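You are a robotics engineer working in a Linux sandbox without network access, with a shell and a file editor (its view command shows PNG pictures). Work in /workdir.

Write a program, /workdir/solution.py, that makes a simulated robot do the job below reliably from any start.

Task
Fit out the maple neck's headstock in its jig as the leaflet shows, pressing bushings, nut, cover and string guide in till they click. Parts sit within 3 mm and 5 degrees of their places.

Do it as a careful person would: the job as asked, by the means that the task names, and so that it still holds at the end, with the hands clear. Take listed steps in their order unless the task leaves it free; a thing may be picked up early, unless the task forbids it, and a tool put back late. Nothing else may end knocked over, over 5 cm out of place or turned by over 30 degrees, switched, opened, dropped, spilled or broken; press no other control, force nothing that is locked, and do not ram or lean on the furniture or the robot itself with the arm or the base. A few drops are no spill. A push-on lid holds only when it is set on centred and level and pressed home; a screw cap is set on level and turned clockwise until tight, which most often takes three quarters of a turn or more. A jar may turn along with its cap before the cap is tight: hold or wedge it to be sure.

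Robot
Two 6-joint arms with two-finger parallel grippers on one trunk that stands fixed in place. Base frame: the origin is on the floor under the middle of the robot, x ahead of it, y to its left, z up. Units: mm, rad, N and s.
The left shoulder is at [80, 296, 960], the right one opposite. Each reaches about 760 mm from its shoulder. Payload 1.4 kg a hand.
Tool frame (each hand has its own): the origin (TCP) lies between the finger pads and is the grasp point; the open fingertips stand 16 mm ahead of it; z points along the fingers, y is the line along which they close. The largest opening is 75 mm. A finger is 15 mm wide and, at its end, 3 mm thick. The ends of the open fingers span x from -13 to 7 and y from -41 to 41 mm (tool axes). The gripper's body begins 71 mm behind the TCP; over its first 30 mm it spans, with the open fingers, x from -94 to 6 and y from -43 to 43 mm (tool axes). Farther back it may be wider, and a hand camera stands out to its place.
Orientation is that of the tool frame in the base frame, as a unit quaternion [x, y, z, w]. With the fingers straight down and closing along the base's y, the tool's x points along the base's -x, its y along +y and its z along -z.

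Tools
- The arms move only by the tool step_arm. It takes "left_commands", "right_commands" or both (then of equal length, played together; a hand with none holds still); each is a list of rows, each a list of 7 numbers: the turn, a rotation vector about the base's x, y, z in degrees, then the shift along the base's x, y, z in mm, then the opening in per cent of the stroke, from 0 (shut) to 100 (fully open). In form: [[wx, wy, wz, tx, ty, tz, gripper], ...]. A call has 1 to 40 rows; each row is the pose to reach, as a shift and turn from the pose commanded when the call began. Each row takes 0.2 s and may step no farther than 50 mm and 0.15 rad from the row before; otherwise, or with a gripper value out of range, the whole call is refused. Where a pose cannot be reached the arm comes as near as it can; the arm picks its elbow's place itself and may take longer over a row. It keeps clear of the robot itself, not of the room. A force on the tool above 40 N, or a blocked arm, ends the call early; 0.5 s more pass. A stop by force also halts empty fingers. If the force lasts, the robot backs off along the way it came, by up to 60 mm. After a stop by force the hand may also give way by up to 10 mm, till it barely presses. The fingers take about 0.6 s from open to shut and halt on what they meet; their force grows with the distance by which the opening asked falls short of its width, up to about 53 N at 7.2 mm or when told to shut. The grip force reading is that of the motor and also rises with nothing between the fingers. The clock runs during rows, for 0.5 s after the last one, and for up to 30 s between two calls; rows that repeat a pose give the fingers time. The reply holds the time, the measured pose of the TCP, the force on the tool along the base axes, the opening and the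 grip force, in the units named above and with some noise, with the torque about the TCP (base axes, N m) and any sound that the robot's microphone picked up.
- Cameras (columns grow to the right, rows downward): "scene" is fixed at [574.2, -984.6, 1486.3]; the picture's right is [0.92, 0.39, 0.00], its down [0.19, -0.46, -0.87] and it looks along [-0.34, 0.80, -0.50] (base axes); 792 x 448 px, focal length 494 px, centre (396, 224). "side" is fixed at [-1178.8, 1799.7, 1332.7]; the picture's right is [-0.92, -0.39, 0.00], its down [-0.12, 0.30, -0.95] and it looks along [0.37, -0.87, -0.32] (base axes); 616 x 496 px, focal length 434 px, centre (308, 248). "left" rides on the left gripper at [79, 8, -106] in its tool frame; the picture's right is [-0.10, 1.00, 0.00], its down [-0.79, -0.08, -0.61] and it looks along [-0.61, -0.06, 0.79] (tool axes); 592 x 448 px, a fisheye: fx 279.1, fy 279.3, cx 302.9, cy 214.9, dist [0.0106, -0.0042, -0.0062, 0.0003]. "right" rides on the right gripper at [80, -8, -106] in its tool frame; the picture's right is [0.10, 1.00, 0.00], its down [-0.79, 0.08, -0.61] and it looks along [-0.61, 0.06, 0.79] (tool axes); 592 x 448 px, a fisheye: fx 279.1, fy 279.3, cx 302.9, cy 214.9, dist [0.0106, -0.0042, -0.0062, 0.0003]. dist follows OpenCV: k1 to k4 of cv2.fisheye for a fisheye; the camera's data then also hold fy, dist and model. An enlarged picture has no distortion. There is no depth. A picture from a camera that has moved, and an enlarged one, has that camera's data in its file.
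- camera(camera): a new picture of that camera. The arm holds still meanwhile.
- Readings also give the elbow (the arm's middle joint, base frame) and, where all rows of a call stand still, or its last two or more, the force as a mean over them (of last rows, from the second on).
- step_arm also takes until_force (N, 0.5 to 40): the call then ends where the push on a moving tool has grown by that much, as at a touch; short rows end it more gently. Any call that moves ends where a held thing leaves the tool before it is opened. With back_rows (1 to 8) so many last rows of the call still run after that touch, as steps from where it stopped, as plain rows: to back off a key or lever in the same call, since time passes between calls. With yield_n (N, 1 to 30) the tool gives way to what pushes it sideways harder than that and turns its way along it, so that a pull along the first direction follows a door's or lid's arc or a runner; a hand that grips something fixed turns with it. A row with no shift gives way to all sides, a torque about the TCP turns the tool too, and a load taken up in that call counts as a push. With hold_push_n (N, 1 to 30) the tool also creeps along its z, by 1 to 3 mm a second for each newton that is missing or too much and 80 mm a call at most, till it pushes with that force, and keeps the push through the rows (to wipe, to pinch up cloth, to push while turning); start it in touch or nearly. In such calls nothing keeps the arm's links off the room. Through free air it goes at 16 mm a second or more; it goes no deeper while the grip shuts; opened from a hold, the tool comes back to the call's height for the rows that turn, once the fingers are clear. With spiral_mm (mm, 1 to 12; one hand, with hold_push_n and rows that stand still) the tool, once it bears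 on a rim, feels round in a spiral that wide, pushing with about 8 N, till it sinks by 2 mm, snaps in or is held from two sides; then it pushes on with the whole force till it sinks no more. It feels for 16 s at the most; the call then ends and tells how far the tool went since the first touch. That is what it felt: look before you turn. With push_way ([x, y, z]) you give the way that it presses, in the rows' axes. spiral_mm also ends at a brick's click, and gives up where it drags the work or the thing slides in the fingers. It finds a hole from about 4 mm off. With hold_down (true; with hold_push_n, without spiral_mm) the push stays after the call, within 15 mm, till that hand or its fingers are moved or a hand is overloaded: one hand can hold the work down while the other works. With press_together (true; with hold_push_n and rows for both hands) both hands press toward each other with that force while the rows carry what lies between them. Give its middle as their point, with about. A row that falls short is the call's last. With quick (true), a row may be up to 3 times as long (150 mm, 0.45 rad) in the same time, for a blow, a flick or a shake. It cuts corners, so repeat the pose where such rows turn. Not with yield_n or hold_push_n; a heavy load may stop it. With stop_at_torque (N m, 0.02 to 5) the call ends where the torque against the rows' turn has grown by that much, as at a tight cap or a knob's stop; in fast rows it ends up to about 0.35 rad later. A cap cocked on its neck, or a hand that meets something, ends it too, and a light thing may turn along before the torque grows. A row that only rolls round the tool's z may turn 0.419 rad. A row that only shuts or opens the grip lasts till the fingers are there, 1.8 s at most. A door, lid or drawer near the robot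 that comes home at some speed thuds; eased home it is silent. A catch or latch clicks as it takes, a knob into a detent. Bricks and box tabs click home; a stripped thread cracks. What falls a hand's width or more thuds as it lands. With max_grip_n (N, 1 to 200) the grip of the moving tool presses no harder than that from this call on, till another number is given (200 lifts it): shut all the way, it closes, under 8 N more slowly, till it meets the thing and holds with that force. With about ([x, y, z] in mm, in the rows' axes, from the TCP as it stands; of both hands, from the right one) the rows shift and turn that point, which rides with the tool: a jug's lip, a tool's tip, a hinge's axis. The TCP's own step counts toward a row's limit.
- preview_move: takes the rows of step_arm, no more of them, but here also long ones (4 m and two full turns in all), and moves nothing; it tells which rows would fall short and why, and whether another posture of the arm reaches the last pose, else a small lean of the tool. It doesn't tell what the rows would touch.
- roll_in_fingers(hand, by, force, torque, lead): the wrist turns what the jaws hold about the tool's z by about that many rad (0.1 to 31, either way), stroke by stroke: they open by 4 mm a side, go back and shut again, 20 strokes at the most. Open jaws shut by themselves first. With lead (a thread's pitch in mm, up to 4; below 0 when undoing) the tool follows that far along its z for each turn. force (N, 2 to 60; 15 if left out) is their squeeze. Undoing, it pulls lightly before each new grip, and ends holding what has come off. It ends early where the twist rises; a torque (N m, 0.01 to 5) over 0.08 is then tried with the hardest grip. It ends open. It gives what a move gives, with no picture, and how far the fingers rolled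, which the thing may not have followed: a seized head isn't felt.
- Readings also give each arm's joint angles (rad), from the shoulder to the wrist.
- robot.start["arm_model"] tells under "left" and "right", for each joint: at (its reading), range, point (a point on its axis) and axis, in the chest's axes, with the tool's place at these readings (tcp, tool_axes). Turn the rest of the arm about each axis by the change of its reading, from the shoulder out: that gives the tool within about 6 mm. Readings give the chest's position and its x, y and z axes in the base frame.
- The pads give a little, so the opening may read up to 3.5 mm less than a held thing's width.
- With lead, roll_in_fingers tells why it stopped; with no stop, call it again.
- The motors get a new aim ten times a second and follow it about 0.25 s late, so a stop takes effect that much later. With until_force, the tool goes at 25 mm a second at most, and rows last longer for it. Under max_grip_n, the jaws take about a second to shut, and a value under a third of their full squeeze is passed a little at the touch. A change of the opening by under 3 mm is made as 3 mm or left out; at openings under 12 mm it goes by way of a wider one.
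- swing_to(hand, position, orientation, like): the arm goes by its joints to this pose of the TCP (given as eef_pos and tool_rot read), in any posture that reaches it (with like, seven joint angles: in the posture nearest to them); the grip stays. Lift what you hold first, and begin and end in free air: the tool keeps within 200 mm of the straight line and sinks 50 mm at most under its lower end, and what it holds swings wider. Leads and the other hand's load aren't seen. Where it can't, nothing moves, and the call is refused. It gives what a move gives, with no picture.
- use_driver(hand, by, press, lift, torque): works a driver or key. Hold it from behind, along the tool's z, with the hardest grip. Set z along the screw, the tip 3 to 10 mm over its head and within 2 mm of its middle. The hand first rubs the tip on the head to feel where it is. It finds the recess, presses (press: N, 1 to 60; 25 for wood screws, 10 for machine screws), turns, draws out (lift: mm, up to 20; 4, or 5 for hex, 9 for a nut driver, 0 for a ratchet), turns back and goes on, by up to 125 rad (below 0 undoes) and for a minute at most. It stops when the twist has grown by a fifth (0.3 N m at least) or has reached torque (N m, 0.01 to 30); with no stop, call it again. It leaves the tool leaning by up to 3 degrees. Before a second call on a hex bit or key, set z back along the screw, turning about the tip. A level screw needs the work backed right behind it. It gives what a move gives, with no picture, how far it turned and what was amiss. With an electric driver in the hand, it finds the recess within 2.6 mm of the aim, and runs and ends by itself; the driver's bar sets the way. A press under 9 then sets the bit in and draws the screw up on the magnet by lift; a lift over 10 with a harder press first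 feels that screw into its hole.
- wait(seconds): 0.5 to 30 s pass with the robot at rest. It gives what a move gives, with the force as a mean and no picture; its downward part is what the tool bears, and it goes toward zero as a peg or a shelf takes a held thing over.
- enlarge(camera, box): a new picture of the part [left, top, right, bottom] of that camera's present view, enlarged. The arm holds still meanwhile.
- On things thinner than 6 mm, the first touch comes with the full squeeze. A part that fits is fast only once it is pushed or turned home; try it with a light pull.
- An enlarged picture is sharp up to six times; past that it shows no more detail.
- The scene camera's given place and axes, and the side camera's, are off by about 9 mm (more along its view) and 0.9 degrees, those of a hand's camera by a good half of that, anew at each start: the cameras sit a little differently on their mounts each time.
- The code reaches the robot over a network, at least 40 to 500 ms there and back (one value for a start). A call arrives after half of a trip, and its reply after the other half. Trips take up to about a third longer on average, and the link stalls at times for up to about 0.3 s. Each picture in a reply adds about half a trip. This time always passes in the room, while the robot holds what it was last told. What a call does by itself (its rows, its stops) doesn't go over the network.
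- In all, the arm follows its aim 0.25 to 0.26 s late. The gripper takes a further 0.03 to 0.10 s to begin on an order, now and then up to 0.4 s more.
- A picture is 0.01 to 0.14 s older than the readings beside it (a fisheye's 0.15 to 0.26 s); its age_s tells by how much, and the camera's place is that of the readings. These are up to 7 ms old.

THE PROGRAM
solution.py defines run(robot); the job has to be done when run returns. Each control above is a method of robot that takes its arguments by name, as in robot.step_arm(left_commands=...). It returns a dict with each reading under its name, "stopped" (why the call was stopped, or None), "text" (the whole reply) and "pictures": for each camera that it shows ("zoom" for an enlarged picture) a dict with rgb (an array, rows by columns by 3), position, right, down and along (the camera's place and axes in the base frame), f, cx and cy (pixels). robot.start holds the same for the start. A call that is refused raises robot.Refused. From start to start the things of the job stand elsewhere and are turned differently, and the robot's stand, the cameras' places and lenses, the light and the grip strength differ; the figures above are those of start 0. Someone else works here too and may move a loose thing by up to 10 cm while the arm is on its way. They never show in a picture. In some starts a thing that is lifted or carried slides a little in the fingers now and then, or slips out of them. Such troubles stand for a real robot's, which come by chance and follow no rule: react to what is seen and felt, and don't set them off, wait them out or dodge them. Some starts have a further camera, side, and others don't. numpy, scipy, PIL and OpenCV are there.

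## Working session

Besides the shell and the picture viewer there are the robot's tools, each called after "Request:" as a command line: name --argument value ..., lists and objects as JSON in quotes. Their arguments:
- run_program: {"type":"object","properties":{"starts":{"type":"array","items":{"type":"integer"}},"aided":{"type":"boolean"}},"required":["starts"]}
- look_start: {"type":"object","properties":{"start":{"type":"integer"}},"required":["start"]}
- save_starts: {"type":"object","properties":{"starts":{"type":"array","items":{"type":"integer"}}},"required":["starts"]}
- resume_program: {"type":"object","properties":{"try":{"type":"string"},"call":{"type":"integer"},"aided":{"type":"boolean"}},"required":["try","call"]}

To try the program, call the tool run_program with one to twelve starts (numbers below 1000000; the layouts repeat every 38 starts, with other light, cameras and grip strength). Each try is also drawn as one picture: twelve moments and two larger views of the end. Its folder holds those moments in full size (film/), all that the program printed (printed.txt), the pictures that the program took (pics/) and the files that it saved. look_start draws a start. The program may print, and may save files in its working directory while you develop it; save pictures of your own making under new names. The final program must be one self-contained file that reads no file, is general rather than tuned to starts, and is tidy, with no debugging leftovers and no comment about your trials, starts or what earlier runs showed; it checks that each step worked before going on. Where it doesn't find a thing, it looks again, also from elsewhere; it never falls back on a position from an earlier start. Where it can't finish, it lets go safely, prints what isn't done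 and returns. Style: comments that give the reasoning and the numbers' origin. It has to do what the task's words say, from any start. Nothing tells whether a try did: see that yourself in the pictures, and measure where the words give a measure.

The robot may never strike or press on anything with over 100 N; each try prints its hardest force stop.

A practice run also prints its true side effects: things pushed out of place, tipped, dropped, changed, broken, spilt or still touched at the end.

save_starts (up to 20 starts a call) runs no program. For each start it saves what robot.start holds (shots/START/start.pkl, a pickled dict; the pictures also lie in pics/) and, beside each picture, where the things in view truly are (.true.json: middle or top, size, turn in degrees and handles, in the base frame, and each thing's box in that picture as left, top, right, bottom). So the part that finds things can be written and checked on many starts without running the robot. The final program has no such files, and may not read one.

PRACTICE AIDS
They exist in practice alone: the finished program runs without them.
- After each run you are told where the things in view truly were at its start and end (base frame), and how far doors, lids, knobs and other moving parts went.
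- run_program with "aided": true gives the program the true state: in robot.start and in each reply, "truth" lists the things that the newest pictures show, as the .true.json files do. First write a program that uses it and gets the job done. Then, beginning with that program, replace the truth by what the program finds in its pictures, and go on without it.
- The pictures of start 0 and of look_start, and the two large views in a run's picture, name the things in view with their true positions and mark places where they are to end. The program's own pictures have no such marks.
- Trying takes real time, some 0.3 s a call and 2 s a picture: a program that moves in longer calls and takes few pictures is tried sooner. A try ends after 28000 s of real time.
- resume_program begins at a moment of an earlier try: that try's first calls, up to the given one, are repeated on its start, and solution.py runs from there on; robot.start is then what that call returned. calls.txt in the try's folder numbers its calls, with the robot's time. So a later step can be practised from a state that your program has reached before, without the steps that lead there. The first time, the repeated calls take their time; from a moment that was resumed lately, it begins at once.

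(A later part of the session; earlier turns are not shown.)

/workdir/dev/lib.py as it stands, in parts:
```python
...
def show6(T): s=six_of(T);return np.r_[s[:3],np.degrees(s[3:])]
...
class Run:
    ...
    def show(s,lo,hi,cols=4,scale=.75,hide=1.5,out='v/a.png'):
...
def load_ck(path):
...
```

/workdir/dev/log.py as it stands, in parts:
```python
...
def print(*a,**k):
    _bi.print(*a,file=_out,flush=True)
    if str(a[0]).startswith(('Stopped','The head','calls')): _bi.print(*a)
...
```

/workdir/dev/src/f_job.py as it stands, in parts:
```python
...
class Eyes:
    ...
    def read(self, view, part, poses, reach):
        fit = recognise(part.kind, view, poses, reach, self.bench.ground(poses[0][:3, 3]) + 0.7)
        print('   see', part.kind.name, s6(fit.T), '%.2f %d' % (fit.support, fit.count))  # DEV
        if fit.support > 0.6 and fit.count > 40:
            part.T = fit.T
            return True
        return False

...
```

```bash
cd /workdir && cat dev/src/h_neck.py; cat dev/log.py
```

```text
# --------------------------------------------------------------------------- carrying the neck

POSTS = POCKET + HEADS.top - NECK_SEAT  # how far above its seat the neck meets the posts
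CRADLE_END = 568.0  # along the neck: on this edge of the cradle it turns while its head is up


class NeckCarry:
    """Both hands take the neck to the jig and lay its heel in the cradle. Then the right one lowers the headstock.

    A far jig is reached only with the fingers leaning outward. The neck creeps in any grip that is
    not flat on its sides, so it is gripped upright and rolled along with the hands.
    """

    WEIGHT = 5.0  # N, from how far the arms sink under it
    HIGH = POSTS + 28  # two arms that hold one thing keep their height only to some 10 mm

    def __init__(self, eyes):
        self.eyes, self.bench, self.arms = eyes, eyes.bench, eyes.arms
        self.right, self.left = self.arms
        self.start, self.seat = self.bench.neck.T, raised(self.bench.jig.T, NECK_SEAT)
        self.seat[:2, 3] = np.mean([carry(head.T, (0, 0, 30)) for head in self.bench.all_of(HEADS)], 0)[:2]
        self.openings = {self.right: 62, self.left: 73}  # the neck is 44 and 55 mm wide at the hands
        plans = {}
        for self.roll in range(0, 19, 2):
            plans[self.roll] = self.choose(self.right, (135, 128, 160), 90), self.choose(self.left, (470, 440, 400), -90)
        self.roll = min(plans, key=lambda roll: (roll / 8) ** 2 + sum(cost for cost, _ in plans[roll]))
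        self.grips = {arm: grip for arm, (_, grip) in zip(self.arms, plans[self.roll])}
        for arm, grip in self.grips.items():  # DEV
            print('neck grip', arm.side, 'roll', self.roll, 'y %.0f tilt %.0f room %.2f' % (grip[1, 3], lean_of(grip @ spin(y=180)), arm.room(self.over(POSTS) @ grip)))  # DEV
        self.bias = {arm: np.zeros(3) for arm in self.arms}  # what each hand's aim has been found to need

    def over(self, head, heel=0.0, back=0.0, aside=0.0, roll=0.0):
        """The rolled neck's pose with its headstock's middle and its heel's low edge so high over their seats.

        It is drawn `back` mm toward its head, and the heel lies `aside` mm outward.
        """
        roll = max(roll, self.roll)
        pitch, yaw = np.degrees([heel + 29 * np.sin(np.radians(roll)) - head, -aside]) / CRADLE_END
        return self.seat @ shift(0, -back, head + 3) @ spin(pitch, 0, yaw) @ spin(y=-roll) @ shift(z=-3)

    def choose(self, arm, places, yaw):
        """The best grip (tool pose in the neck's frame) at one of the places along the neck, and its cost."""
        grid = np.array(list(itertools.product(places, range(-10, 41, 5))))  # farther tilted, the camera would meet the posts
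        grips = np.array([shift(y=y) @ pinch(18, 6, tilt, yaw) for y, tilt in grid])
        tools = np.array([T @ grips for T in (self.start, self.over(self.roll / 2), self.over(self.HIGH))])
        points = hand_points(self.openings[arm]) @ np.swapaxes(tools[..., :3, :3], -1, -2) + tools[..., None, :3, 3]
        clear = self.bench.clearance(points, self.bench.neck).min((0, 2))
        cost = (3 * np.maximum(0, 1 - arm.room(tools).min(0) / 0.2) ** 2 + 3 * np.maximum(0, 1 - clear) ** 2
                + (((grid - (places[0], 0)) / (150, 50)) ** 2).sum(1))
        return cost.min(), grips[cost.argmin()]

    def holders(self):
        return [arm for arm in self.arms if arm.held is not None]

    def rehearse(self):
        """Where the posts seem to the right arm when it is bent as it will be with the neck, which will hide them."""
        arm, jig = self.right, self.bench.jig
        arm.opening = self.openings[arm]
        self.eyes.go(arm, turned(self.over(POSTS + 18) @ self.grips[arm], arm.pivots[0], [-9])[0])
        middle = carry(jig.T, (0, 0, PLATE))
        fit = locate(JIG, self.bench.mask(arm.look(around(middle, 75))), jig.T, middle, 14, 1.5)
        print('   rehearse', s6(inv(jig.T) @ fit.T), '%.2f %d' % (fit.support, fit.count))  # DEV
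        tips = self.over(POSTS)[:3, 3]
        return carry(fit.T @ inv(jig.T), tips) - tips if fit.support > 0.6 else np.zeros(3)

    def see(self, arm, T, spread):
        view = hide_fingers(arm.look(around(carry(arm.tool(), (25, 0, 0)), 90)))
        place = view.tool[:3, 3]
        fit = Fit(NECK, [view], T, spread, 3.0, frame=shift(*place))
        for pitch in (0, 4, -4, 8, -8, 12, -12):  # it may have slid, or swung down at its other end
            if fit.support < 0.7:
                guess = shift(*place) @ spin(x=pitch) @ shift(*-place) @ T
                fit = max(fit, locate(NECK, view, guess, place, 12, 3, (0, -5, -10)), key=lambda other: other.support)
        print('   neck', arm.side, s6(shift(*-view.tool[:3, 3]) @ fit.T @ inv(T) @ shift(*view.tool[:3, 3])), '%.2f %d' % (fit.support, fit.count), 'w %.1f' % arm.width)  # DEV
        if fit.support < 0.55:
            raise Failure(f'the neck is not at the {arm.side} hand')
        return fit.T

    def regard(self, arm):
        """See how the neck sits in a hand. Gives its pose."""
        T = self.see(arm, arm.tool() @ arm.held, (2, 2, 2, 0.04, 0.04, 0.02))
        arm.held = inv(arm.tool()) @ T
        print('      at', s6(inv(self.seat) @ T), 'elbow %.2f' % arm.q[2])  # DEV
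        return T

    def take(self, T):
        """Grip the neck, which lies at T, with the hands that are free."""
        free = [arm for arm in self.arms if arm.held is None]
        self.eyes.busy, seen = list(self.arms), {}
        for arm in free:
            arm.opening = self.openings[arm]
            arm.travel(raised(T @ self.grips[arm], 40), max(CRUISE + 30, T[2, 3] + 60))
        for arm in free:
            seen[arm] = self.see(arm, T, (2, 2, 1, 0.005, 0.005, 0.01))
            arm.land(seen[arm] @ self.grips[arm], (0, 0, 0), (1.5, 1.5))
        for arm in free:
            arm.opening, arm.held = 0, inv(arm.tool()) @ seen[arm]
        run_arms({arm: [arm.q_aim] for arm in free})
        for arm in self.arms:
            self.regard(arm)
            arm.load = self.WEIGHT / 2

    def goal(self, arm, T):
        """The hand's pose that has the neck at T. The grip keeps its planned turn, so that no errors add up."""
        tool = T @ self.grips[arm]
        tool[:3, 3] = (T @ inv(arm.held))[:3, 3] + self.bias[arm]
        return tool

    def bring(self, way, step):
        """Carry the neck through a list of poses."""
        plans = {arm: [arm.tool()] for arm in self.holders()}
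        for T in way:
            count = max(len(between(poses[-1], self.goal(arm, T), step)) for arm, poses in plans.items())
            for arm, poses in plans.items():
                poses += between(poses[-1], self.goal(arm, T), count=count)
        run_arms({arm: arm.aims(arm.through(poses[1:] + poses[-1:] * 2)) for arm, poses in plans.items()})
        if any(arm.width < 30 for arm in plans):
            raise Failure('a hand has lost the neck')

    def set_heel(self):
        """Lay the heel between the cradle's cheeks, which stand 12 mm high and leave it 2.7 mm on each side.

        Rolled by 8 degrees or more, its near edge dips in from well outside, and it slides home against the near cheek.
        """
        left, end = self.left, (-29, CRADLE_END, 0)
        for aside in (9, 14, 6, 18):
            left.load = self.WEIGHT / 2
            self.bring([self.over(self.HIGH, 26, 10, aside, 8)] * 2 + [self.over(self.HIGH, 8, 10, aside, 8)], 8)
            print('   heel', carry(inv(self.seat) @ self.regard(left), end) - end)  # DEV
            left.load = 0
            self.bring([self.over(self.HIGH, 0, 10, aside, 8), self.over(self.HIGH, -3, 10, -9, 8), self.over(self.HIGH, -3, 10, -5)], 3)
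            off = carry(inv(self.seat) @ self.regard(left), end) - end
            print('   heel down', off)  # DEV
            if off[2] < 5 and off[0] < 4:
                return
        raise Failure('the heel does not go into the cradle')

    def hover(self, offset, height):
        """Come down to `height` over the seat, again and again, till the holes are within about 1 mm of the posts.

        The hand comes from the side each time, so that the base joint takes up its play the same way.
        """
        arm = self.right
        for count in range(1, 13):
            self.bring([self.over(height + up, 0, back, -6) for up, back in ((11, 0), (11, 14), (11, 14), (11, 0), (0, 0))], 4)
            miss = (self.over(height) - self.regard(arm))[:3, 3] + offset
            print('   miss', height, miss, self.bias[arm])  # DEV
            if max(norm(miss[:2]) / 1.1, -miss[2] / 3.5) < 0.9 + 0.1 * count:
                return
            # The neck turns about its heel, so the holes move 1.3 times as far as the hand. Heights scatter most.
            self.bias[arm] = np.clip(self.bias[arm] + miss / (1.3, 1, 2) / min(0.7 + 0.5 * count, 3), -14, 14)

    def lower_head(self, offset):
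        """Lower the headstock over the posts, which the holes clear by 2.2 mm."""
        arm, rows = self.right, 21 * np.sin(np.radians(self.roll))  # the near holes lie so much lower, the far ones higher
        offset = offset + (0, 0, 1.5)  # the links bend under the load, unread
        self.bias[arm] = offset + (0, 3, 0)  # the heel drags in the cradle
        for aside in [np.zeros(3)] * 2 + list(ring(0, 0, 0, 2.5, 6)[[0, 3, 1, 4, 2, 5]]):
            arm.load = 0.65 * self.WEIGHT
            self.hover(offset + aside, POSTS + rows + 5)
            self.bring([self.over(POSTS - rows - 5, 0, 0, -6)], 3)
            arm.load = 0.35 * self.WEIGHT
            self.bring([self.over(POSTS - rows - 9, 0, 0, -6)], 3)
            height = (self.regard(arm) - self.seat)[2, 3] - offset[2]
            print('   entry', height, POSTS - rows)  # DEV
            if height < POSTS - rows - 5:
                break
            arm.load = 0.65 * self.WEIGHT
            self.bring([self.over(POSTS + rows + 14, 0, 0, -6)], 4)
        else:
            raise Failure('the posts do not enter the holes')
        arm.load, self.bias[arm][2] = 0, offset[2]
        self.bring([self.over(1.5 * rows, 0, 0, -6)], 3)  # its near edge rests on the machine heads
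        print('   down', self.regard(arm)[2, 3] - self.seat[2, 3], 1.5 * rows)  # DEV

    def release(self, arms):
        """Open slowly, so that a rolled neck settles flat in the fingers, and rise."""
        for part in (0, 0.15, 0.3, 1):
            for arm in arms:
                arm.opening, arm.load, arm.held = self.openings[arm] - 16 * (1 - part), 0, None
            run_arms({arm: [arm.q_aim] * 2 for arm in arms})
        for arm in arms:
            arm.move(raised(arm.tool(), 50), 10)

    def run(self):
        """Gives the neck's pose in the jig, where it lies free of the hands."""
        offset = self.rehearse()
        self.take(self.start)
        self.bring([raised(self.start, 15)], 5)
        self.bring([raised(self.start, NECK_SEAT + self.HIGH)] * 2, 15)
        for arm in self.arms:
            self.regard(arm)
        self.bring([self.over(self.HIGH, self.HIGH, 10)], 20)
        self.bias[self.right][2] = 0.6 * (self.over(self.HIGH) - self.regard(self.right))[2, 3]
        self.set_heel()
        self.release([self.left])
        self.eyes.park(self.right)
        self.lower_head(offset)
        self.release([self.right])
        return self.seat

    def retreat(self):
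        """After a mishap: lay the neck back where it was taken."""
        for arm in self.holders():
            if arm.width < 30:
                self.release([arm])
        if not self.holders():
            return
        T = self.regard(self.holders()[0])
        if abs(T[2, 3] - BENCH) > 3 or lean_of(T) > 1:
            self.take(T)
            top = self.seat[2, 3] + self.HIGH
            self.bias = {arm: np.zeros(3) for arm in self.arms}
            self.bring([raised(T, max(top - T[2, 3], 20))] * 2, 4)
            self.bring([raised(self.start, top - BENCH)] * 2 + [raised(self.start, 12)], 15)
            for arm in self.arms:
                arm.load = 0
            self.bring([self.start], 3)
        self.release(self.holders())

# ======================= development only
import pickle as _pk, time as _time
import builtins as _bi,sys as _sys
_out=open('dev.txt','w')
def print(*a,**k):
    _bi.print(*a,file=_out,flush=True)
    if str(a[0]).startswith(('Stopped','The head','calls')): _bi.print(*a)
_LOG={'calls':[],'views':[],'notes':[]}
class _Rec:
    def __init__(s,r): s._r=r;s.start=r.start;s.Refused=r.Refused;s.n=0
    def __getattr__(s,name):
        def f(**kw):
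            s.n+=1;_LOG['n']=s.n
            try: r=getattr(s._r,name)(**kw)
            except Exception as e:
                _LOG['calls'].append((name,kw,{'error':str(e)}));raise
            _LOG['calls'].append((name,kw,{k:(v if k!='pictures' else {c:{a:b for a,b in p.items() if a!='rgb'} for c,p in v.items()}) for k,v in r.items()}))
            if name=='step_arm' and _LOG.get('talk',1):
                t=[l for l in r['text'].split('\n') if not l.startswith(('time_s','left_','right_','chest ','left joints','right joints','left joint','right joint'))]
                if t: print('   #%d'%s.n,' | '.join(t)[:400])
            return r
        return f
_look=Arm.look
def _look2(self,*a,**k):
    v=_look(self,*a,**k);v.n=_LOG['n']
    _LOG['views'].append(dict(n=v.n,side=self.side,T=v.T,tool=v.tool,width=v.width,state=v.state,lens={a:b for a,b in v.lens.items() if a!='rgb'}))
    return v
Arm.look=_look2
_Fit=Fit.__init__
def _Fit2(self,shape,views,T,*a,**k):
    _Fit(self,shape,views,T,*a,**k)
    name=[n for n,s in globals().items() if s is shape]
    _LOG['notes'].append(dict(kind='fit',shape=name[0] if name else '?',views=[getattr(v,'n',0) for v in views],T0=T,T=self.T,support=self.support,count=self.count,a=a,k=k))
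Fit.__init__=_Fit2
_run_arms=run_arms
def run_arms(plans,**k):
    before={a:(a.q.copy(),a.q_aim.copy()) for a in plans}
    try: return _run_arms(plans,**k)
    finally:
        import sys
        for a in plans: _LOG['notes'].append(dict(kind='run',n=_LOG['n'],side=a.side,who=[sys._getframe(i).f_code.co_name for i in (1,2,3)],q0=before[a][0],aim0=before[a][1],aims=np.array(plans[a]),q=a.q.copy(),tool=a.tool(),J=a.forward(a.q)[1],k=k))
np.set_printoptions(precision=2,suppress=True,linewidth=200)
def s6(T): s=six_of(T);return np.r_[s[:3],np.degrees(s[3:])]
class _P(_pk.Pickler):
    def persistent_id(s,o):
        if isinstance(o,_Rec): return 'robot'
        if isinstance(o,(type,Shape)) or type(o).__name__ in ('function','Kind'):
            for n,g in globals().items():
                if g is o: return n
def checkpoint(obj,name):
    with open('ck_%s.pkl'%name,'wb') as f: _P(f).dump(obj)
    print('== checkpoint',name,'call',_LOG['n'])
def restore(robot,path):
    class U(_pk.Unpickler):
        def persistent_load(s,n): return robot if n=='robot' else globals()[n]
    return U(open(path,'rb')).load()
_run=run
def run(robot):
    t0=_time.time();rec=_Rec(robot)
    try: _run(rec)
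    finally:
        _LOG['start']={k:(v if k!='pictures' else {c:{a:b for a,b in p.items() if a!='rgb'} for c,p in v.items()}) for k,v in robot.start.items()}
        _pk.dump(_LOG,open('log.pkl','wb'));print('calls',rec.n,'pics',len(_LOG['views']),'real %.0f s cpu %.0f s'%(_time.time()-t0,_time.process_time()))
```

```bash
cd /workdir && cat dev/src/a_geom.py dev/src/c_vision.py; cat dev/lib.py dev/stat.py dev/index.py
```

```text
"""Fit out a guitar neck's headstock in its jig."""
import contextlib
import dataclasses
import functools
import itertools

import cv2
import numpy as np
from scipy.spatial import ConvexHull
from scipy.spatial.transform import Rotation


class Failure(Exception):
    """A step did not work."""


class Stopped(Failure):
    """The robot has ended a move early."""


# --------------------------------------------------------------------------- poses (4 x 4)

def pose(place=(0, 0, 0), turn=(0, 0, 0)):
    T = np.eye(4)
    T[:3, :3] = cv2.Rodrigues(np.array(turn, float))[0]
    T[:3, 3] = place
    return T


def shift(x=0.0, y=0.0, z=0.0):
    return pose((x, y, z))


def spin(x=0.0, y=0.0, z=0.0):
    """A turn about the origin, from a rotation vector in degrees."""
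    return pose(turn=np.radians([x, y, z]))


def raised(T, height):
    return shift(z=height) @ T


def nudge(six):
    return pose(six[:3], six[3:6])


def six_of(T):
    return np.r_[T[:3, 3], Rotation.from_matrix(T[:3, :3]).as_rotvec()]


def inv(T):
    U = np.eye(4)
    U[:3, :3] = T[:3, :3].T
    U[:3, 3] = -T[:3, 3] @ T[:3, :3]
    return U


def carry(T, points):
    return np.asarray(points, float) @ T[:3, :3].T + T[:3, 3]


def gap(A, B):
    """The shift and the turn, both in base axes, that lead from pose(s) A to pose(s) B."""
    way = B[..., :3, 3] - A[..., :3, 3]
    turn = Rotation.from_matrix((B[..., :3, :3] @ np.swapaxes(A[..., :3, :3], -1, -2)).reshape(-1, 3, 3))
    return np.concatenate([way, turn.as_rotvec().reshape(way.shape)], -1)


def between(A, B, step=20.0, count=None):
    """Evenly spaced poses on the straight way from A (left out) to B."""
    way = gap(A, B)
    count = count or int(max(norm(way[:3]) / step, norm(way[3:]) / 0.1)) + 1
    poses = []
    for part in np.arange(1, count + 1) / count:
        T = pose(turn=part * way[3:]) @ A
        T[:3, 3] = A[:3, 3] + part * way[:3]
        poses.append(T)
    return poses


def norm(v):
    return np.linalg.norm(v, axis=-1)


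def unit(v):
    return v / np.maximum(norm(v), 1e-9)[..., None]


def yaw_of(T):
    return np.degrees(np.arctan2(T[1, 0], T[0, 0]))


def lean_of(T):
    """The angle between the pose's z axis and the vertical, in degrees."""
    return np.degrees(np.arccos(np.clip(T[2, 2], -1, 1)))


def wrap(degrees, period=360):
    return (degrees + period / 2) % period - period / 2


# --------------------------------------------------------------------------- seeing

def to_pixels(lens, points):
    """Pixel places of points given in the camera's frame; (0, 0) is the first pixel's middle."""
    x, y, z = np.moveaxis(points, -1, 0)
    if 'dist' in lens:
        radius = np.hypot(x, y) + 1e-9
        angle = np.arctan2(radius, z)
        gain = angle * np.polyval(np.r_[lens['dist'][::-1], 1], angle ** 2) / radius
    else:
        gain = 1 / np.maximum(z, 1e-3)
    return np.stack([lens['cx'] + lens['f'] * gain * x, lens['cy'] + lens.get('fy', lens['f']) * gain * y], -1) - 0.5


def sample(image, pixels):
    return cv2.remap(image, pixels.astype('f4'), None, cv2.INTER_LINEAR)


def tones(rgb):
    """Lightness and yellowness as logarithms, which keep their contrast in a shadow."""
    return np.stack([np.log(rgb.mean(-1) + 40) * 1.4,
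                     np.log((rgb[..., :2].mean(-1) + 12) / (rgb[..., 2] + 12)) * 1.2], -1)


class View:
    """A picture, the pose of the camera that took it, and the mask of its usable pixels."""

    def __init__(self, picture, T):
        self.lens, self.T = picture, T
        self.rgb = cv2.GaussianBlur(picture['rgb'].astype('f4'), (0, 0), 0.7)
        self.uncover()

    def uncover(self):
        self.clear = np.zeros(self.rgb.shape[:2], 'u1')
        self.clear[4:-4, 4:-4] = 1

    def project(self, points):
        return to_pixels(self.lens, carry(inv(self.T), points))

    def cover(self, shape, T, margin=1.0, floor=-np.inf):
        """Rule out the pixels that a shape hides (above `floor`), and `margin` mm round them."""
        for solid in shape.solids:
            points = carry(T, solid.outline(carry(inv(T), self.T[:3, 3]), 3.0)[0])
            points = points[carry(inv(self.T), points)[:, 2] > 20]  # the rest lies far outside the picture
            if len(points) < 3 or points[:, 2].max() < floor:
                continue
            points[:, 2] = np.maximum(points[:, 2], floor)
            scale = self.lens['f'] / norm(points.mean(0) - self.T[:3, 3])
            outline = cv2.convexHull(np.clip(self.project(points), -9000, 9000).round().astype('i4'))
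            cv2.fillConvexPoly(self.clear, outline, 0)
            cv2.polylines(self.clear, [outline], True, 0, int(2 * margin * scale) + 1)

    def edges(self, shape, T, floor=-np.inf):
        """The shape's edges that should show here: points, tones, pixels, outward normals."""
        points, way, tone = shape.edges(carry(inv(T), self.T[:3, 3]))
        world = carry(T, points)
        pixels = self.project(world)
        along = unit(self.project(carry(T, points + 0.01 * way)) - pixels)
        keep = (sample(self.clear, np.clip(pixels, -9, 9000)[None])[0] > 0) & (world[:, 2] > floor)
        distance = norm(world - self.T[:3, 3])
        keep &= distance < 2.5 * distance[keep].min(initial=np.inf)  # the far ones of a slanting view blur together
        return points[keep], tone[keep], pixels[keep], along[keep][:, ::-1] * (-1, 1)


def find_edges(view, pixels, normals, tone, reach):
    """For each pixel, how far along its normal the nearest good edge lies, and how strong it is."""
    stride = np.maximum(reach / 12, 0.5)[:, None]
    offsets = np.arange(-16, 17) * stride
    line = pixels[:, None] + offsets[..., None] * normals[:, None]
    along = normals[:, None, ::-1] * (-1, 1) * np.maximum(stride, 0.8)[..., None]
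    rgb = np.mean([sample(view.rgb, line + k * along) for k in range(-2, 3)], 0, float)
    # A logarithm would pull a blurred edge toward its dark side, so its tangent is used here.
    mean = rgb.mean(1, keepdims=True)
    profile = (tones(mean + 0.01 * (rgb - mean)) - tones(mean)) * 100
    drop = (profile[:, :-4] + profile[:, 1:-3] - profile[:, 3:-1] - profile[:, 4:]) / 2
    plain = norm(drop)
    known = np.any(tone, axis=1)[:, None]
    strength = np.where(known, 0.75 * np.maximum((drop * tone[:, None]).sum(-1), 0) + 0.25 * plain, plain)
    strength *= sample(view.clear, line[:, 2:-2]) > 0
    left, middle, right = strength[:, :-2], strength[:, 1:-1], strength[:, 2:]
    peak = offsets[:, 3:-3] + 0.5 * stride * (left - right) / np.minimum(left + right - 2 * middle, -1e-6)
    merit = np.sqrt(middle) * (middle >= np.maximum(left, right)) * np.exp(-(peak / reach[:, None]) ** 2)
    pick = np.arange(len(pixels)), merit.argmax(1)
    return peak[pick], middle[pick] * (merit[pick] > 0)


class Fit:
    """A shape's pose from its edges in the views, starting at T, which is known to within `spread`.

    T: the pose found. info: what the pictures alone tell of it (inverse covariance of a nudge in
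    the shape's frame). support: the share of the expected edges that are there. count: their number.
    """

    def __init__(self, shape, views, T, spread, reach=2.0, floor=-np.inf, frame=None):
        # `spread` holds in `frame`, if one is given. The 7th unknown: edges that all lie a little outside.
        local = np.eye(4) if frame is None else inv(frame) @ T
        about = np.eye(7)
        about[:3, :3] = about[3:6, 3:6] = local[:3, :3]
        about[:3, 3:6] = np.cross(local[:3, 3], local[:3, :3].T).T
        prior = about.T @ np.diag(np.r_[spread, 0.1] ** -2.0) @ about
        self.T, self.info, self.support, self.count = T, np.zeros((6, 6)), 0.0, 0
        for radius in np.geomspace(reach, 0.5, 5).tolist() + [0.5]:
            rows = [self.measure(shape, view, radius, floor) for view in views]
            slope, miss, strength = (np.concatenate(column) for column in zip(*rows))
            if len(miss) < 8:
                return
            drift = np.r_[six_of(inv(T) @ self.T), 0]
            step = np.zeros(7)
            for _ in range(6):
                rest = miss - slope @ step
                # Edges are good to about 0.06 mm, but neighbours err alike: 40 count in full at most.
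                weight = (strength / (strength + 0.08)) ** 2 / (1 + (3 * rest / radius) ** 2) ** 2
                weight *= min(1, 40 / len(miss)) / (0.06 * radius / 0.5) ** 2
                info = slope.T @ (slope * weight[:, None])
                step = np.linalg.solve(info + prior, slope.T @ (weight * miss) - prior @ drift)
            self.T = self.T @ nudge(step)
        self.info = info[:6, :6] - np.outer(info[6, :6], info[6, :6]) / (info[6, 6] + prior[6, 6])
        self.support = np.mean((np.abs(miss - slope @ step) < 0.25) & (strength > 0.05))
        self.count = len(miss)

    def measure(self, shape, view, radius, floor):
        points, tone, pixels, normals = view.edges(shape, self.T, floor)
        if not len(points):
            return np.zeros((0, 7)), np.zeros(0), np.zeros(0)
        moved = view.project(carry(self.T, points[:, None] + 0.01 * np.eye(3))) - pixels[:, None]
        pull = (moved * normals[:, None]).sum(-1) / 0.01  # pixels along the normal for each mm
        scale = norm(pull)
        offset, strength = find_edges(view, pixels, normals, tone, np.maximum(radius * scale, 2.0))
        slope = np.c_[pull, np.cross(points, pull), scale] / scale[:, None]
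        return slope, offset / scale, strength


def search(shape, view, poses, reach, grain=1.0, floor=-np.inf):
    """Slide the shape level, up to `reach` mm from each of the poses (which share one place).

    Gives the best pose and the share of the shape's edges that it explains. The picture is
    resampled on a level plane, `grain` mm a pixel, where sliding is a correlation.
    """
    eye = view.T[:3, 3]
    drawn = []
    for T in poses:
        points, way, tone = shape.edges(carry(inv(T), eye))
        middle = np.array(view.clear.shape[::-1]) / 2
        keep = (np.abs(view.project(carry(T, points)) - middle) < 1.2 * middle).all(1)
        keep &= carry(T, points)[:, 2] > floor
        if keep.sum() < 8:
            return poses[0], 0.0
        drawn.append((carry(T, points[keep]), carry(T, (points + 0.01 * way)[keep]), tone[keep]))
    level = np.median(drawn[0][0][:, 2])

    def flatten(points):
        return (eye + (points - eye) * (level - eye[2]) / (points[:, 2:] - eye[2]))[:, :2] / grain

    every = flatten(np.vstack([d[0] for d in drawn]))
    low, pad = np.floor(every.min(0)).astype(int), int(reach / grain)
    size = np.ceil(every.max(0)).astype(int) - low + 1
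    x, y = np.meshgrid(*(np.arange(a - pad, a + n + pad) * grain for a, n in zip(low, size)), indexing='ij')
    pixels = np.clip(view.project(np.dstack([x, y, np.full(x.shape, level)])), -9, 9000)
    blur = 0.4 * grain * view.lens['f'] / norm(drawn[0][0].mean(0) - eye)
    image = cv2.GaussianBlur(tones(sample(cv2.GaussianBlur(view.rgb, (0, 0), blur), pixels)), (0, 0), 1.0)
    clear = cv2.erode(sample(view.clear, pixels), np.ones((5, 5), 'u1')).astype('f4')
    gx, gy = np.gradient(image, axis=(0, 1))
    # Every clear edge counts alike, so that a faint outline that fits beats a bright one that doesn't.
    gain = clear / np.sqrt((gx ** 2 + gy ** 2).sum(-1) + 0.04 ** 2)
    gx, gy = gx * gain[..., None], gy * gain[..., None]
    fields = [*np.moveaxis(np.dstack([gx, gy]), -1, 0), (gx ** 2 - gy ** 2).sum(-1), (2 * gx * gy).sum(-1), clear]
    best, found = -1.0, poses[0]
    for T, (points, ahead, tone) in zip(poses, drawn):
        place = flatten(points)
        tx, ty = unit(flatten(ahead) - place).T
        plain = ~np.any(tone, axis=1)
        weights = [*(-ty * tone.T), *(tx * tone.T), plain * (ty ** 2 - tx ** 2), plain * -2 * tx * ty, tx * 0 + 1]
        sums = []
        for field, weight in zip(fields, weights):
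            stamp = np.zeros(size, 'f4')
            np.add.at(stamp, tuple((place.round().astype(int) - low).T), weight)
            sums.append(cv2.matchTemplate(field.astype('f4'), stamp, cv2.TM_CCORR) if weight.any() else 0)
        score = sum(sums[:-1]) / np.maximum(sums[-1], min(0.7 * len(place), 200))
        if score.max() > best:
            i, j = np.unravel_index(score.argmax(), score.shape)
            best, found = score.max(), shift((i - pad) * grain, (j - pad) * grain) @ T
    return found, best


def spots(view, centre, reach, tone, size):
    """Places within `reach` of `centre`, at its height, where a patch under `size` mm has this tone."""
    x, y = np.meshgrid(*(np.arange(c - reach, c + reach) for c in centre[:2]), indexing='ij')
    places = np.dstack([x, y, np.full(x.shape, centre[2])])
    pixels = np.clip(view.project(places), -9, 9000)
    image = (tones(sample(view.rgb, pixels)) @ tone).astype('f4')
    clear = cv2.erode(sample(view.clear, pixels), np.ones((5, 5), 'u1')) > 0
    image[~clear] = np.median(image[clear]) if clear.any() else 0
    disc = cv2.getStructuringElement(cv2.MORPH_ELLIPSE, (size, size))
    image = cv2.GaussianBlur(cv2.morphologyEx(image, cv2.MORPH_TOPHAT, disc), (0, 0), size / 7)
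    peaks = (image >= cv2.dilate(image, disc)) & (image > 0.12) & clear
    return places[peaks][np.argsort(-image[peaks])]
import sys,glob,pickle,os,json,time
from PIL import Image,ImageDraw
for _f in sorted(glob.glob('/workdir/dev/src/*.py')): exec(compile(open(_f).read(),_f,'exec'))
np.set_printoptions(precision=2,suppress=True,linewidth=170)
def overlay(view,items,text='',floor=-1e9,out=None):
    a=np.array(view.lens['rgb']);a=np.where(view.clear[...,None]>0,a,(a*0.6+[0,0,70]).astype('u1'))
    im=Image.fromarray(a.astype('u1'));d=ImageDraw.Draw(im)
    for k,(sh,T) in enumerate(items):
        for u in view.edges(sh,T,floor)[2]: d.rectangle([u[0],u[1],u[0]+1,u[1]+1],fill=['red','lime','cyan','magenta'][k%4])
    d.text((3,3),text,fill='red')
    return im
def sheet(ims,cols,out='v/a.png',scale=1):
    w=max(i.width for i in ims);h=max(i.height for i in ims);M=Image.new('RGB',(w*cols,h*((len(ims)+cols-1)//cols)))
    for k,i in enumerate(ims): M.paste(i,(k%cols*w,k//cols*h))
    if scale!=1: M=M.resize((int(M.width*scale),int(M.height*scale)),Image.LANCZOS)
    M.save(out)
def sfm_views():
    st,V,X=pickle.load(open('/workdir/dev/sfm3.pkl','rb'));Q,t,s=pickle.load(open('/workdir/dev/align.pkl','rb'))
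    for v in V:
        T=np.eye(4);T[:3,3]=s*Q@v['P']+t;T[:3,:3]=Q@v['Rt'];v['T']=T
    return st,V
def camT(c):
    T=np.eye(4);T[:3,:3]=Rotation.from_matrix(np.array([c['right'],c['down'],c['along']]).T).as_matrix();T[:3,3]=c['position'];return T
def show6(T): s=six_of(T);return np.r_[s[:3],np.degrees(s[3:])]
from scipy.optimize import least_squares
from scipy.spatial import cKDTree
def measure(build,p0,views,fixed=(),reaches=(1.5,1,.6,.4,.3),floor=-1e9,quiet=False,sig=None):
    """build(p) -> list of (shape,T) or per-view list via callable; refines parameters"""
    names=[k for k in p0 if k not in fixed];x=np.array([p0[k] for k in names],float);x00=x.copy()
    P=lambda x:type('P',(),{**p0,**dict(zip(names,x))})
    def contours(x):
        items=build(P(x));out=[]
        for i,v in enumerate(views):
            it=items(i) if callable(items) else items
            e=[(v.edges(sh,T,floor),T) for sh,T in it]
            out.append((np.vstack([a[2] for a,T in e]),np.vstack([a[3] for a,T in e]),np.vstack([a[1] for a,T in e]),np.concatenate([v.lens['f']/carry(inv(v.T)@T,a[0])[:,2] for a,T in e])))
        return out
    for rg in reaches:
        M=[]
        for v,(px,n,tone,sc) in zip(views,contours(x)):
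            if len(px)<3: M.append(None);continue
            d,s=find_edges(v,px,n,tone,np.maximum(rg*sc,2));ok=s>0.06
            M.append((px[ok]+d[ok,None]*n[ok],px[ok],n[ok],sc[ok]))
        def res(x):
            r=[]
            for m,(px,n,tone,sc) in zip(M,contours(x)):
                if m is None or not len(m[0]): continue
                j=cKDTree(np.c_[px,n*8]).query(np.c_[m[1],m[2]*8])[1]
                nn=unit(n[j]+m[2]);r.append(((m[0]-px[j])*nn).sum(1)/m[3]*np.minimum(1,m[3]/5))
            return np.concatenate(r)
        r0=res(x);J=np.array([np.clip((res(x+0.05*e)-res(x-0.05*e))/0.1,-30,30) for e in np.eye(len(x))]).T;dx=np.zeros(len(x))
        for _ in range(10):
            w=1/(1+((r0+J@dx)/(rg/3))**2)**2;H=J.T@(J*w[:,None])+0.05*np.eye(len(x));dx=-np.linalg.solve(H,J.T@(r0*w)+0.05*(x-x00))
        x=x+dx
    sd=np.sqrt(np.diag(np.linalg.inv(H)))*0.15
    if not quiet: print(len(r0),'pts med %.3f'%np.median(np.abs(r0+J@dx)),' '.join('%s=%.2f%s'%(k,v,'(%.1f)'%s if s>0.1 else '') for k,v,s in zip(names,x,sd)))
    return P(x)
def crop(view,items,P,mm,out=440,floor=-1e9,text=''):
    u=view.project(np.array(P,float));h=mm*view.lens['f']/norm(view.T[:3,3]-P)
    im=Image.fromarray(view.lens['rgb']).transform((out,out),Image.EXTENT,(u[0]-h+.5,u[1]-h+.5,u[0]+h+.5,u[1]+h+.5),Image.BICUBIC);d=ImageDraw.Draw(im)
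    for k,(sh,T) in enumerate(items):
        for q in (view.edges(sh,T,floor)[2]-u+h)*out/2/h: d.rectangle([q[0]-.5,q[1]-.5,q[0]+.5,q[1]+.5],fill=['red','lime','cyan','magenta'][k%4])
    d.text((2,2),text,fill='red');return im
class Run:
    def __init__(s,n):
        s.dir=n if os.path.isdir(str(n)) else sorted(glob.glob('/workdir/runs/%03d_*'%int(n)))[0]
        s.log=pickle.load(open(s.dir+'/log.pkl','rb'))
        fs=[f for f in sorted(glob.glob(s.dir+'/pics/*.png'),key=lambda f:int(os.path.basename(f).split('_')[0])) if not os.path.basename(f).startswith('000_')]
        s.info={v['n']:v for v in s.log['views']};s.files={}
        k=max(0,len(fs)-len(s.log['views']))
        for v in s.log['views']:
            if k<len(fs): s.files[v['n']]=fs[k];k+=1
    def view(s,n,hide=None):
        v=s.info[n];w=View(dict(v['lens'],rgb=np.array(Image.open(s.files[n]).convert('RGB'))),v['T']);w.tool=v['tool'];w.width=v['width'];w.n=n;w.side=v['side'];w.state=v['state']
        if hide is not None: hide_fingers(w,hide)
        return w
    def fits(s,lo=0,hi=1e9): return [f for f in s.log['notes'] if f['kind']=='fit' and lo<=f['views'][-1]<=hi]
    def show(s,lo,hi,cols=4,scale=.75,hide=1.5,out='v/a.png'):
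        ims=[]
        for n in s.info:
            if lo<=n<=hi:
                fs=[f for f in s.fits(n,n) if f['shape']!='?']
                best={}
                for f in fs: best[f['shape'],tuple((f['T'][:2,3]/15).round())]=f
                ims.append(overlay(s.view(n,hide),[(globals()[f['shape']],f['T']) for f in best.values()],'%d '%n+' '.join('%s %.2f/%d'%(f['shape'],f['support'],f['count']) for f in best.values())))
        sheet(ims,cols,out,scale)
def load_ck(path):
    G=globals()
    class U(pickle.Unpickler):
        def persistent_load(s,n): return None if n=='robot' else G[n]
        def find_class(s,m,n):
            if m in('<run_path>','solution','__main__'):
                o=G[n.split('.')[0]]
                for a in n.split('.')[1:]: o=getattr(o,a)
                return o
            return super().find_class(m,n)
    return U(open(path,'rb')).load()
import sys,glob,re
for d in sorted(sum([glob.glob('/workdir/runs/%s*'%a) for a in sys.argv[1:]],[])):
    try: L=open(d+'/dev.txt').read().split('\n')
    except FileNotFoundError: L=open(d+'/printed.txt').read().split('\n')
    out=[];cur=None;notes=[]
    for l in L:
        if l.startswith('move '):
            k=l.split()[1][0]+('' if 'True' in l else '>');cur=[k.replace('m','h').replace('t','c').replace('s','g'),0,''];out.append(cur)
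        elif l.startswith('neck grip right'): cur=['N',0,''];out.append(cur)
        elif l.startswith('   sink') or l.startswith('   miss'): cur[1]+=1
        elif l.startswith('   press') and 'True' in l: cur[2]+='@'+l.split()[1]
        elif 'SLID' in l: cur[2]+='s'
        elif 'MISHAP' in l:
            notes.append(l[7:90])
            if cur: cur[2]+='!'
        elif l.startswith(('Stopped','Traceback','The headstock','calls ')): notes.append(l[:110])
    print(d.split('/')[-1],' '.join('%s%s%s'%(k,n or '',x) for k,n,x in out));print('      ',' | '.join(notes[-8:]))
# index of checkpoints: robot time at the checkpoint's call -> file
import glob,re,pickle,json,sys,os
idx=json.load(open('/workdir/dev/ck.json')) if os.path.exists('/workdir/dev/ck.json') else {}
for d in sorted(sum([glob.glob('/workdir/runs/%s*'%a) for a in sys.argv[1:]],[])):
    L=pickle.load(open(d+'/log.pkl','rb'))
    for k,n in re.findall(r'== checkpoint (\w+) call (\d+)',open(d+'/dev.txt').read()):
        n=int(n);m=n
        while 'right_eef_pos' not in L['calls'][m-1][2]: m-=1
        r=L['calls'][m-1][2];idx['%s/ck_%s.pkl'%(d,k)]=list(r['right_eef_pos'])+list(r['left_eef_pos'])+list(L['start']['right_eef_pos'])
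        print(os.path.basename(d),k,n,m,end='; ')
    print()
json.dump(idx,open('/workdir/dev/ck.json','w'))
```

```bash
cd /workdir && ls runs | tail -14 && python3 dev/stat.py 042 && tail -12 runs/042_start0/dev.txt && tail -12 runs/042_start6/dev.txt
```

```text
039_start0
040_start2
041_start7
042_start0
042_start10
042_start13
042_start14
042_start17
042_start18
042_start2
042_start3
042_start6
042_start9
043_start3
042_start0 
       Stopped: the right arm cannot reach [ 398. -101.  839.]. Not done: finding the things, the machine heads, the  | calls 17 pics 7 real 21 s cpu 3 s
042_start10 h1 h1 h1 h1 h1 h1 N5 b> b2@17 b> b2@17 b> b3@21 b> b1@21 b> b2@17 b> b1@21 n1@13 c> c2s@13 g2@9
       The headstock is fitted out. | calls 794 pics 147 real 798 s cpu 80 s
042_start13 h1 h1 h1 h1 h1 h1 N!
       a move was stopped: stopped in row 7 (left hand): the force on the tool passed its  | calls 209 pics 72 real 225 s cpu 25 s
042_start14 h1 h1 h1 h1 h2s h1 N2 b1! b1! b!
       a move was stopped: stopped in row 4 (right hand): the arm was blocked (hand on som | a move was stopped: stopped in row 4 (right hand): the arm was blocked (hand on som | the bushing is not in the fingers | Stopped: the bushing is not in the fingers. Not done: the bushings, the nut, the truss rod cover, the string g | calls 330 pics 88 real 373 s cpu 34 s
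042_start17 h1 h1 h1 h1 h2ss h1 N4 b1@21 b> b1! b!
       a move was stopped: stopped in row 4 (right hand): the arm was blocked (hand on som | the bushing is not in the fingers | Stopped: a move was stopped: stopped in row 8 (right hand): the held thing left the tool; the commanded pose i | calls 384 pics 92 real 425 s cpu 44 s
042_start18 
       calls 146 pics 106 real 185 s cpu 43 s
042_start2 h1 h1 h1 h1 h5ss h> h1 N2 b> b1! b!
       a move was stopped: stopped in row 4 (right hand): the arm was blocked (hand on som | the bushing is not in the fingers | Stopped: a move was stopped: stopped in row 11 (right hand): the held thing left the tool; the commanded pose  | calls 476 pics 176 real 483 s cpu 77 s
042_start3 h1 h1 h1 h1 h1 h1 N3 b> b1! b!
       a move was stopped: stopped in row 4 (right hand): the arm was blocked (hand on som | the bushing is not in the fingers | Stopped: a move was stopped: stopped in row 9 (right hand): the force on the tool passed its limit at 40 N (th | calls 319 pics 86 real 329 s cpu 38 s
042_start6 h1 h1 h1 h1s h1 h!
       the machine head is not in the fingers | Stopped: the right arm cannot reach [ 506. -313.  788.]. Not done: the machine heads, the neck, the bushings,  | calls 182 pics 59 real 201 s cpu 24 s
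042_start9 
       Stopped: step_arm was refused: row 9 steps farther than a row can; nothing moved. Not done: finding the things | calls 52 pics 23 real 62 s cpu 8 s
find [ 412.51 -111.64  743.91    1.11   -1.76    1.57] 0.9973262032085561 374
sight right (0, 20, 14.0) 25 -40 [-5.3   0.74  1.66] 1.00 328 chi 0.7
sight right (0, 20, 14.0) 0 50 [-2.58 -3.09 -0.54] 1.00 314 chi 0.6
sight right (0, 80, 14.0) 30 0 [-0.23 -0.91 -0.21] 0.99 260 chi 0.8
sight right (0, 100, 14.0) 15 80 [0.8  1.59 0.47] 0.99 201 chi 1.9
sight right (0, 20, 14.0) 10 -80 [ 0.26 -0.54 -0.36] 1.00 338 chi 0.7
Stopped: the right arm cannot reach [ 398. -101.  839.]. Not done: finding the things, the machine heads, the neck, the bushings, the nut, the truss rod cover, the string guide
calls 17 pics 7 real 21 s cpu 3 s
   slide  [ 1.03 -0.59 -4.75] [ 5.91 -5.96 -0.02]
   right  [ 0.53 -0.74 -4.13] [-0.11  0.16  0.12]
   sink   [ 1.11 -0.54 -5.59] [-0.09 -0.6  -0.08]
   line [ 0.41  0.24 -0.19  0.03 -0.03  0.08] 0.97 182
   seated machine head [-0.16 -0.24  0.12  0.04 -0.24  0.02] 0.96 187
move machine head [522.48 -35.08 740.     0.03   0.12 -40.13] cost 0.96 right [ 599.99 -243.19  756.67   -0.08    0.03  180.  ] True tilt 30
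   see machine head [523.25 -35.49 739.95   0.17   0.   -40.7 ] 0.96 254
   land 3 [ 0.35 -0.27  1.81] [-0.14  1.23  2.09]
   grip [-0.65 -0.33 -1.71] 7.5
MISHAP the machine head is not in the fingers
Stopped: the right arm cannot reach [ 506. -313.  788.]. Not done: the machine heads, the neck, the bushings, the nut, the truss rod cover, the string guide
calls 182 pics 59 real 201 s cpu 24 s
```

```bash
cd /workdir && cat > /tmp/t.py <<'E'
exec(open('dev/lib.py').read())
R=Run('runs/042_start6')
R.show(176,182,cols=3,scale=0.9)
for c in R.log['calls'][176:]:
    r=c[2]; print(c[0], r.get('right_eef_pos'), r.get('right_width'), r.get('right_joint angles'), r.get('stopped'))
job=load_ck('runs/042_start6/ck_1.pkl')
arm=job.right
for n in R.log['notes']:
    if n['kind']=='run' and n['n']>=178: print(n['n'],n['who'],n['q'],show6(n['tool']))
E
python3 /tmp/t.py; grep -n "grip \|held" runs/042_start6/dev.txt; ls runs/042_start6 runs/042_start6/film
```

```text
46:   grip [ 1.06 -0.8   1.56] 4.4
47:   held [ 0.56  0.25 -0.18 -0.44  0.52 -0.85] 0.88 164
60:   grip [-0.89  0.81 -0.72] 4.8
61:   held [-0.27 -0.33 -0.13 -0.03  1.4   0.43] 0.75 146
74:   grip [-0.7   0.21  0.21] 4.6
75:   held [ 2.29 -0.1  -0.03  0.15  3.19  0.26] 0.94 110
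88:   grip [-1.09 -0.08 -1.87] 4.8
89:   held [-2.48 -0.27 -0.03  0.79  4.43 -2.55] 0.65 171
103:   grip [-1.07  1.05  0.14] 4.6
104:   held [ 0.15 -0.02 -0.11  0.25 -0.49 -1.7 ] 0.91 160
117:   grip [-0.65 -0.33 -1.71] 7.5
runs/042_start6:
calls.txt
ck_1.pkl
dev.txt
film
film.png
log.pkl
pics
printed.txt
solution.py

runs/042_start6/film:
00_0s.png
01_21s.png
02_48s.png
03_69s.png
04_92s.png
05_119s.png
06_143s.png
07_181s.png
08_215s.png
09_255s.png
10_318s.png
11_360s.pngTraceback (most recent call last):
  File "/tmp/t.py", line 3, in <module>
    R.show(176,182,cols=3,scale=0.9)
    ~~~~~~^^^^^^^^^^^^^^^^^^^^^^^^^^
  File "<string>", line 86, in show
  File "<string>", line 13, in sheet
ValueError: max() iterable argument is empty
```

View /workdir/v/a.png

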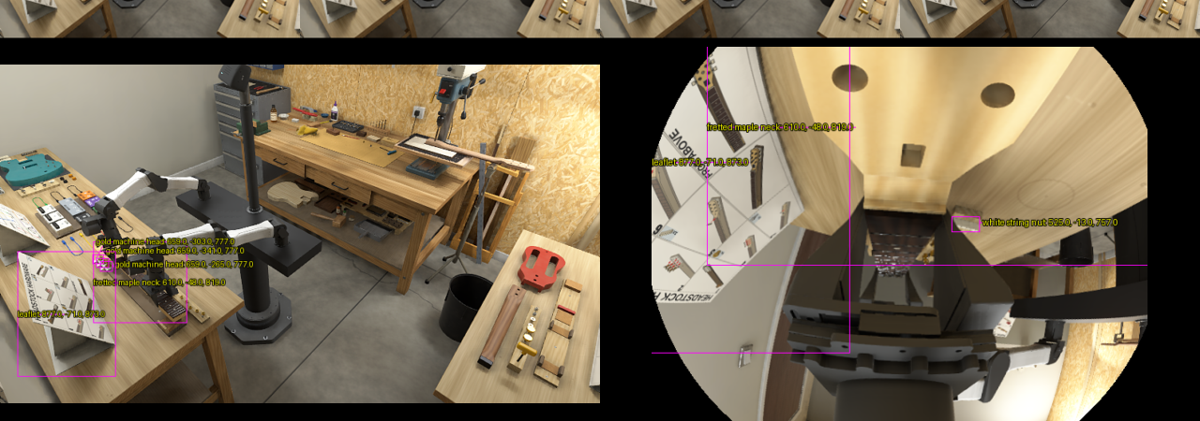

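```bash
cd /workdir && cat > /tmp/t.py <<'E'
exec(open('dev/lib.py').read())
R=Run('runs/042_start6')
print(list(R.info)[-4:])
R.show(165,182,cols=3,scale=0.9)
for i,c in enumerate(R.log['calls']):
    r=c[2]
    if i>168: print(i+1,c[0], r.get('right_eef_pos'), r.get('right_width'), r.get('right_joint angles'), r.get('stopped'))
for n in R.log['notes']:
    if n['kind']=='run' and n['n']>=174: print(n['n'],n['who'],n['q'],show6(n['tool']))
E
python3 /tmp/t.py; tail -30 runs/042_start6/printed.txt
```

```text
[153, 162, 171, 173]
170 step_arm [601.0, -205.3, 841.3] 15.6 [0.182, 0.853, 0.0, 1.211, 0.536, 1.625, 0.108] None
171 enlarge None None None None
172 step_arm [526.9, -30.0, 825.5] 15.6 [0.435, 1.068, 0.0, 0.843, 1.018, 1.042, -1.206] None
173 enlarge None None None None
174 step_arm [526.9, -30.5, 801.3] 15.6 [0.436, 1.084, 0.0, 0.909, 0.93, 1.052, -1.194] None
175 step_arm [527.6, -33.1, 778.5] 15.6 [0.431, 1.108, 0.0, 0.956, 0.86, 1.049, -1.197] None
176 step_arm [527.3, -31.0, 778.1] 15.6 [0.435, 1.115, 0.0, 0.941, 0.869, 1.052, -1.194] None
177 step_arm [527.0, -30.9, 778.5] 15.6 [0.435, 1.112, 0.0, 0.948, 0.866, 1.049, -1.196] None
178 step_arm [526.8, -30.8, 778.4] 7.5 [0.436, 1.112, 0.0, 0.948, 0.866, 1.052, -1.19] None
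179 step_arm [526.0, -31.2, 802.1] 7.5 [0.436, 1.075, 0.0, 0.923, 0.925, 1.052, -1.19] None
180 step_arm [526.2, -30.8, 777.1] 7.5 [0.436, 1.114, 0.0, 0.951, 0.862, 1.054, -1.19] None
181 step_arm [526.1, -30.7, 777.1] 23.5 [0.438, 1.114, 0.0, 0.951, 0.862, 1.054, -1.19] None
182 step_arm [301.5, -398.1, 953.9] 23.5 [-0.335, 0.099, 0.0, 1.82, 1.204, 1.555, -0.37] None
174 ['run', 'move', 'pick'] [ 0.44  1.08  0.91  0.93  1.05 -1.19] [ 523.22  -37.48  796.95 -115.06  106.53   30.53]
175 ['run', 'land', 'pick'] [ 0.43  1.11  0.95  0.86  1.05 -1.2 ] [ 523.65  -40.3   773.44 -114.9   106.56   30.78]
176 ['run', 'land', 'pick'] [ 0.44  1.11  0.94  0.86  1.05 -1.19] [ 523.41  -38.22  773.05 -114.91  106.73   30.76]
177 ['run', 'land', 'pick'] [ 0.44  1.11  0.94  0.87  1.05 -1.2 ] [ 523.1   -38.11  773.44 -115.03  106.51   30.96]
178 ['run', 'grip', 'pick'] [ 0.44  1.11  0.95  0.86  1.05 -1.19] [ 522.9   -38.01  773.33 -114.8   106.78   30.94]
179 ['run', 'move', 'recover'] [ 0.44  1.08  0.92  0.92  1.05 -1.19] [ 522.04  -38.24  796.83 -114.82  106.8    30.78]
180 ['run', 'move', 'finish'] [ 0.44  1.11  0.95  0.87  1.05 -1.19] [ 522.55  -37.91  772.8  -115.04  106.81   30.74]
181 ['run', 'grip', 'finish'] [ 0.44  1.11  0.95  0.86  1.05 -1.19] [ 522.45  -37.82  772.8  -115.04  106.81   30.74]
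182 ['run', 'travel', 'finish'] [-0.34  0.1   1.82  1.2   1.55 -0.37] [ 296.39 -399.91  952.98    0.05  179.71   -0.14]
Stopped: the right arm cannot reach [ 506. -313.  788.]. Not done: the machine heads, the neck, the bushings, the nut, the truss rod cover, the string guide
calls 182 pics 59 real 201 s cpu 24 s
```

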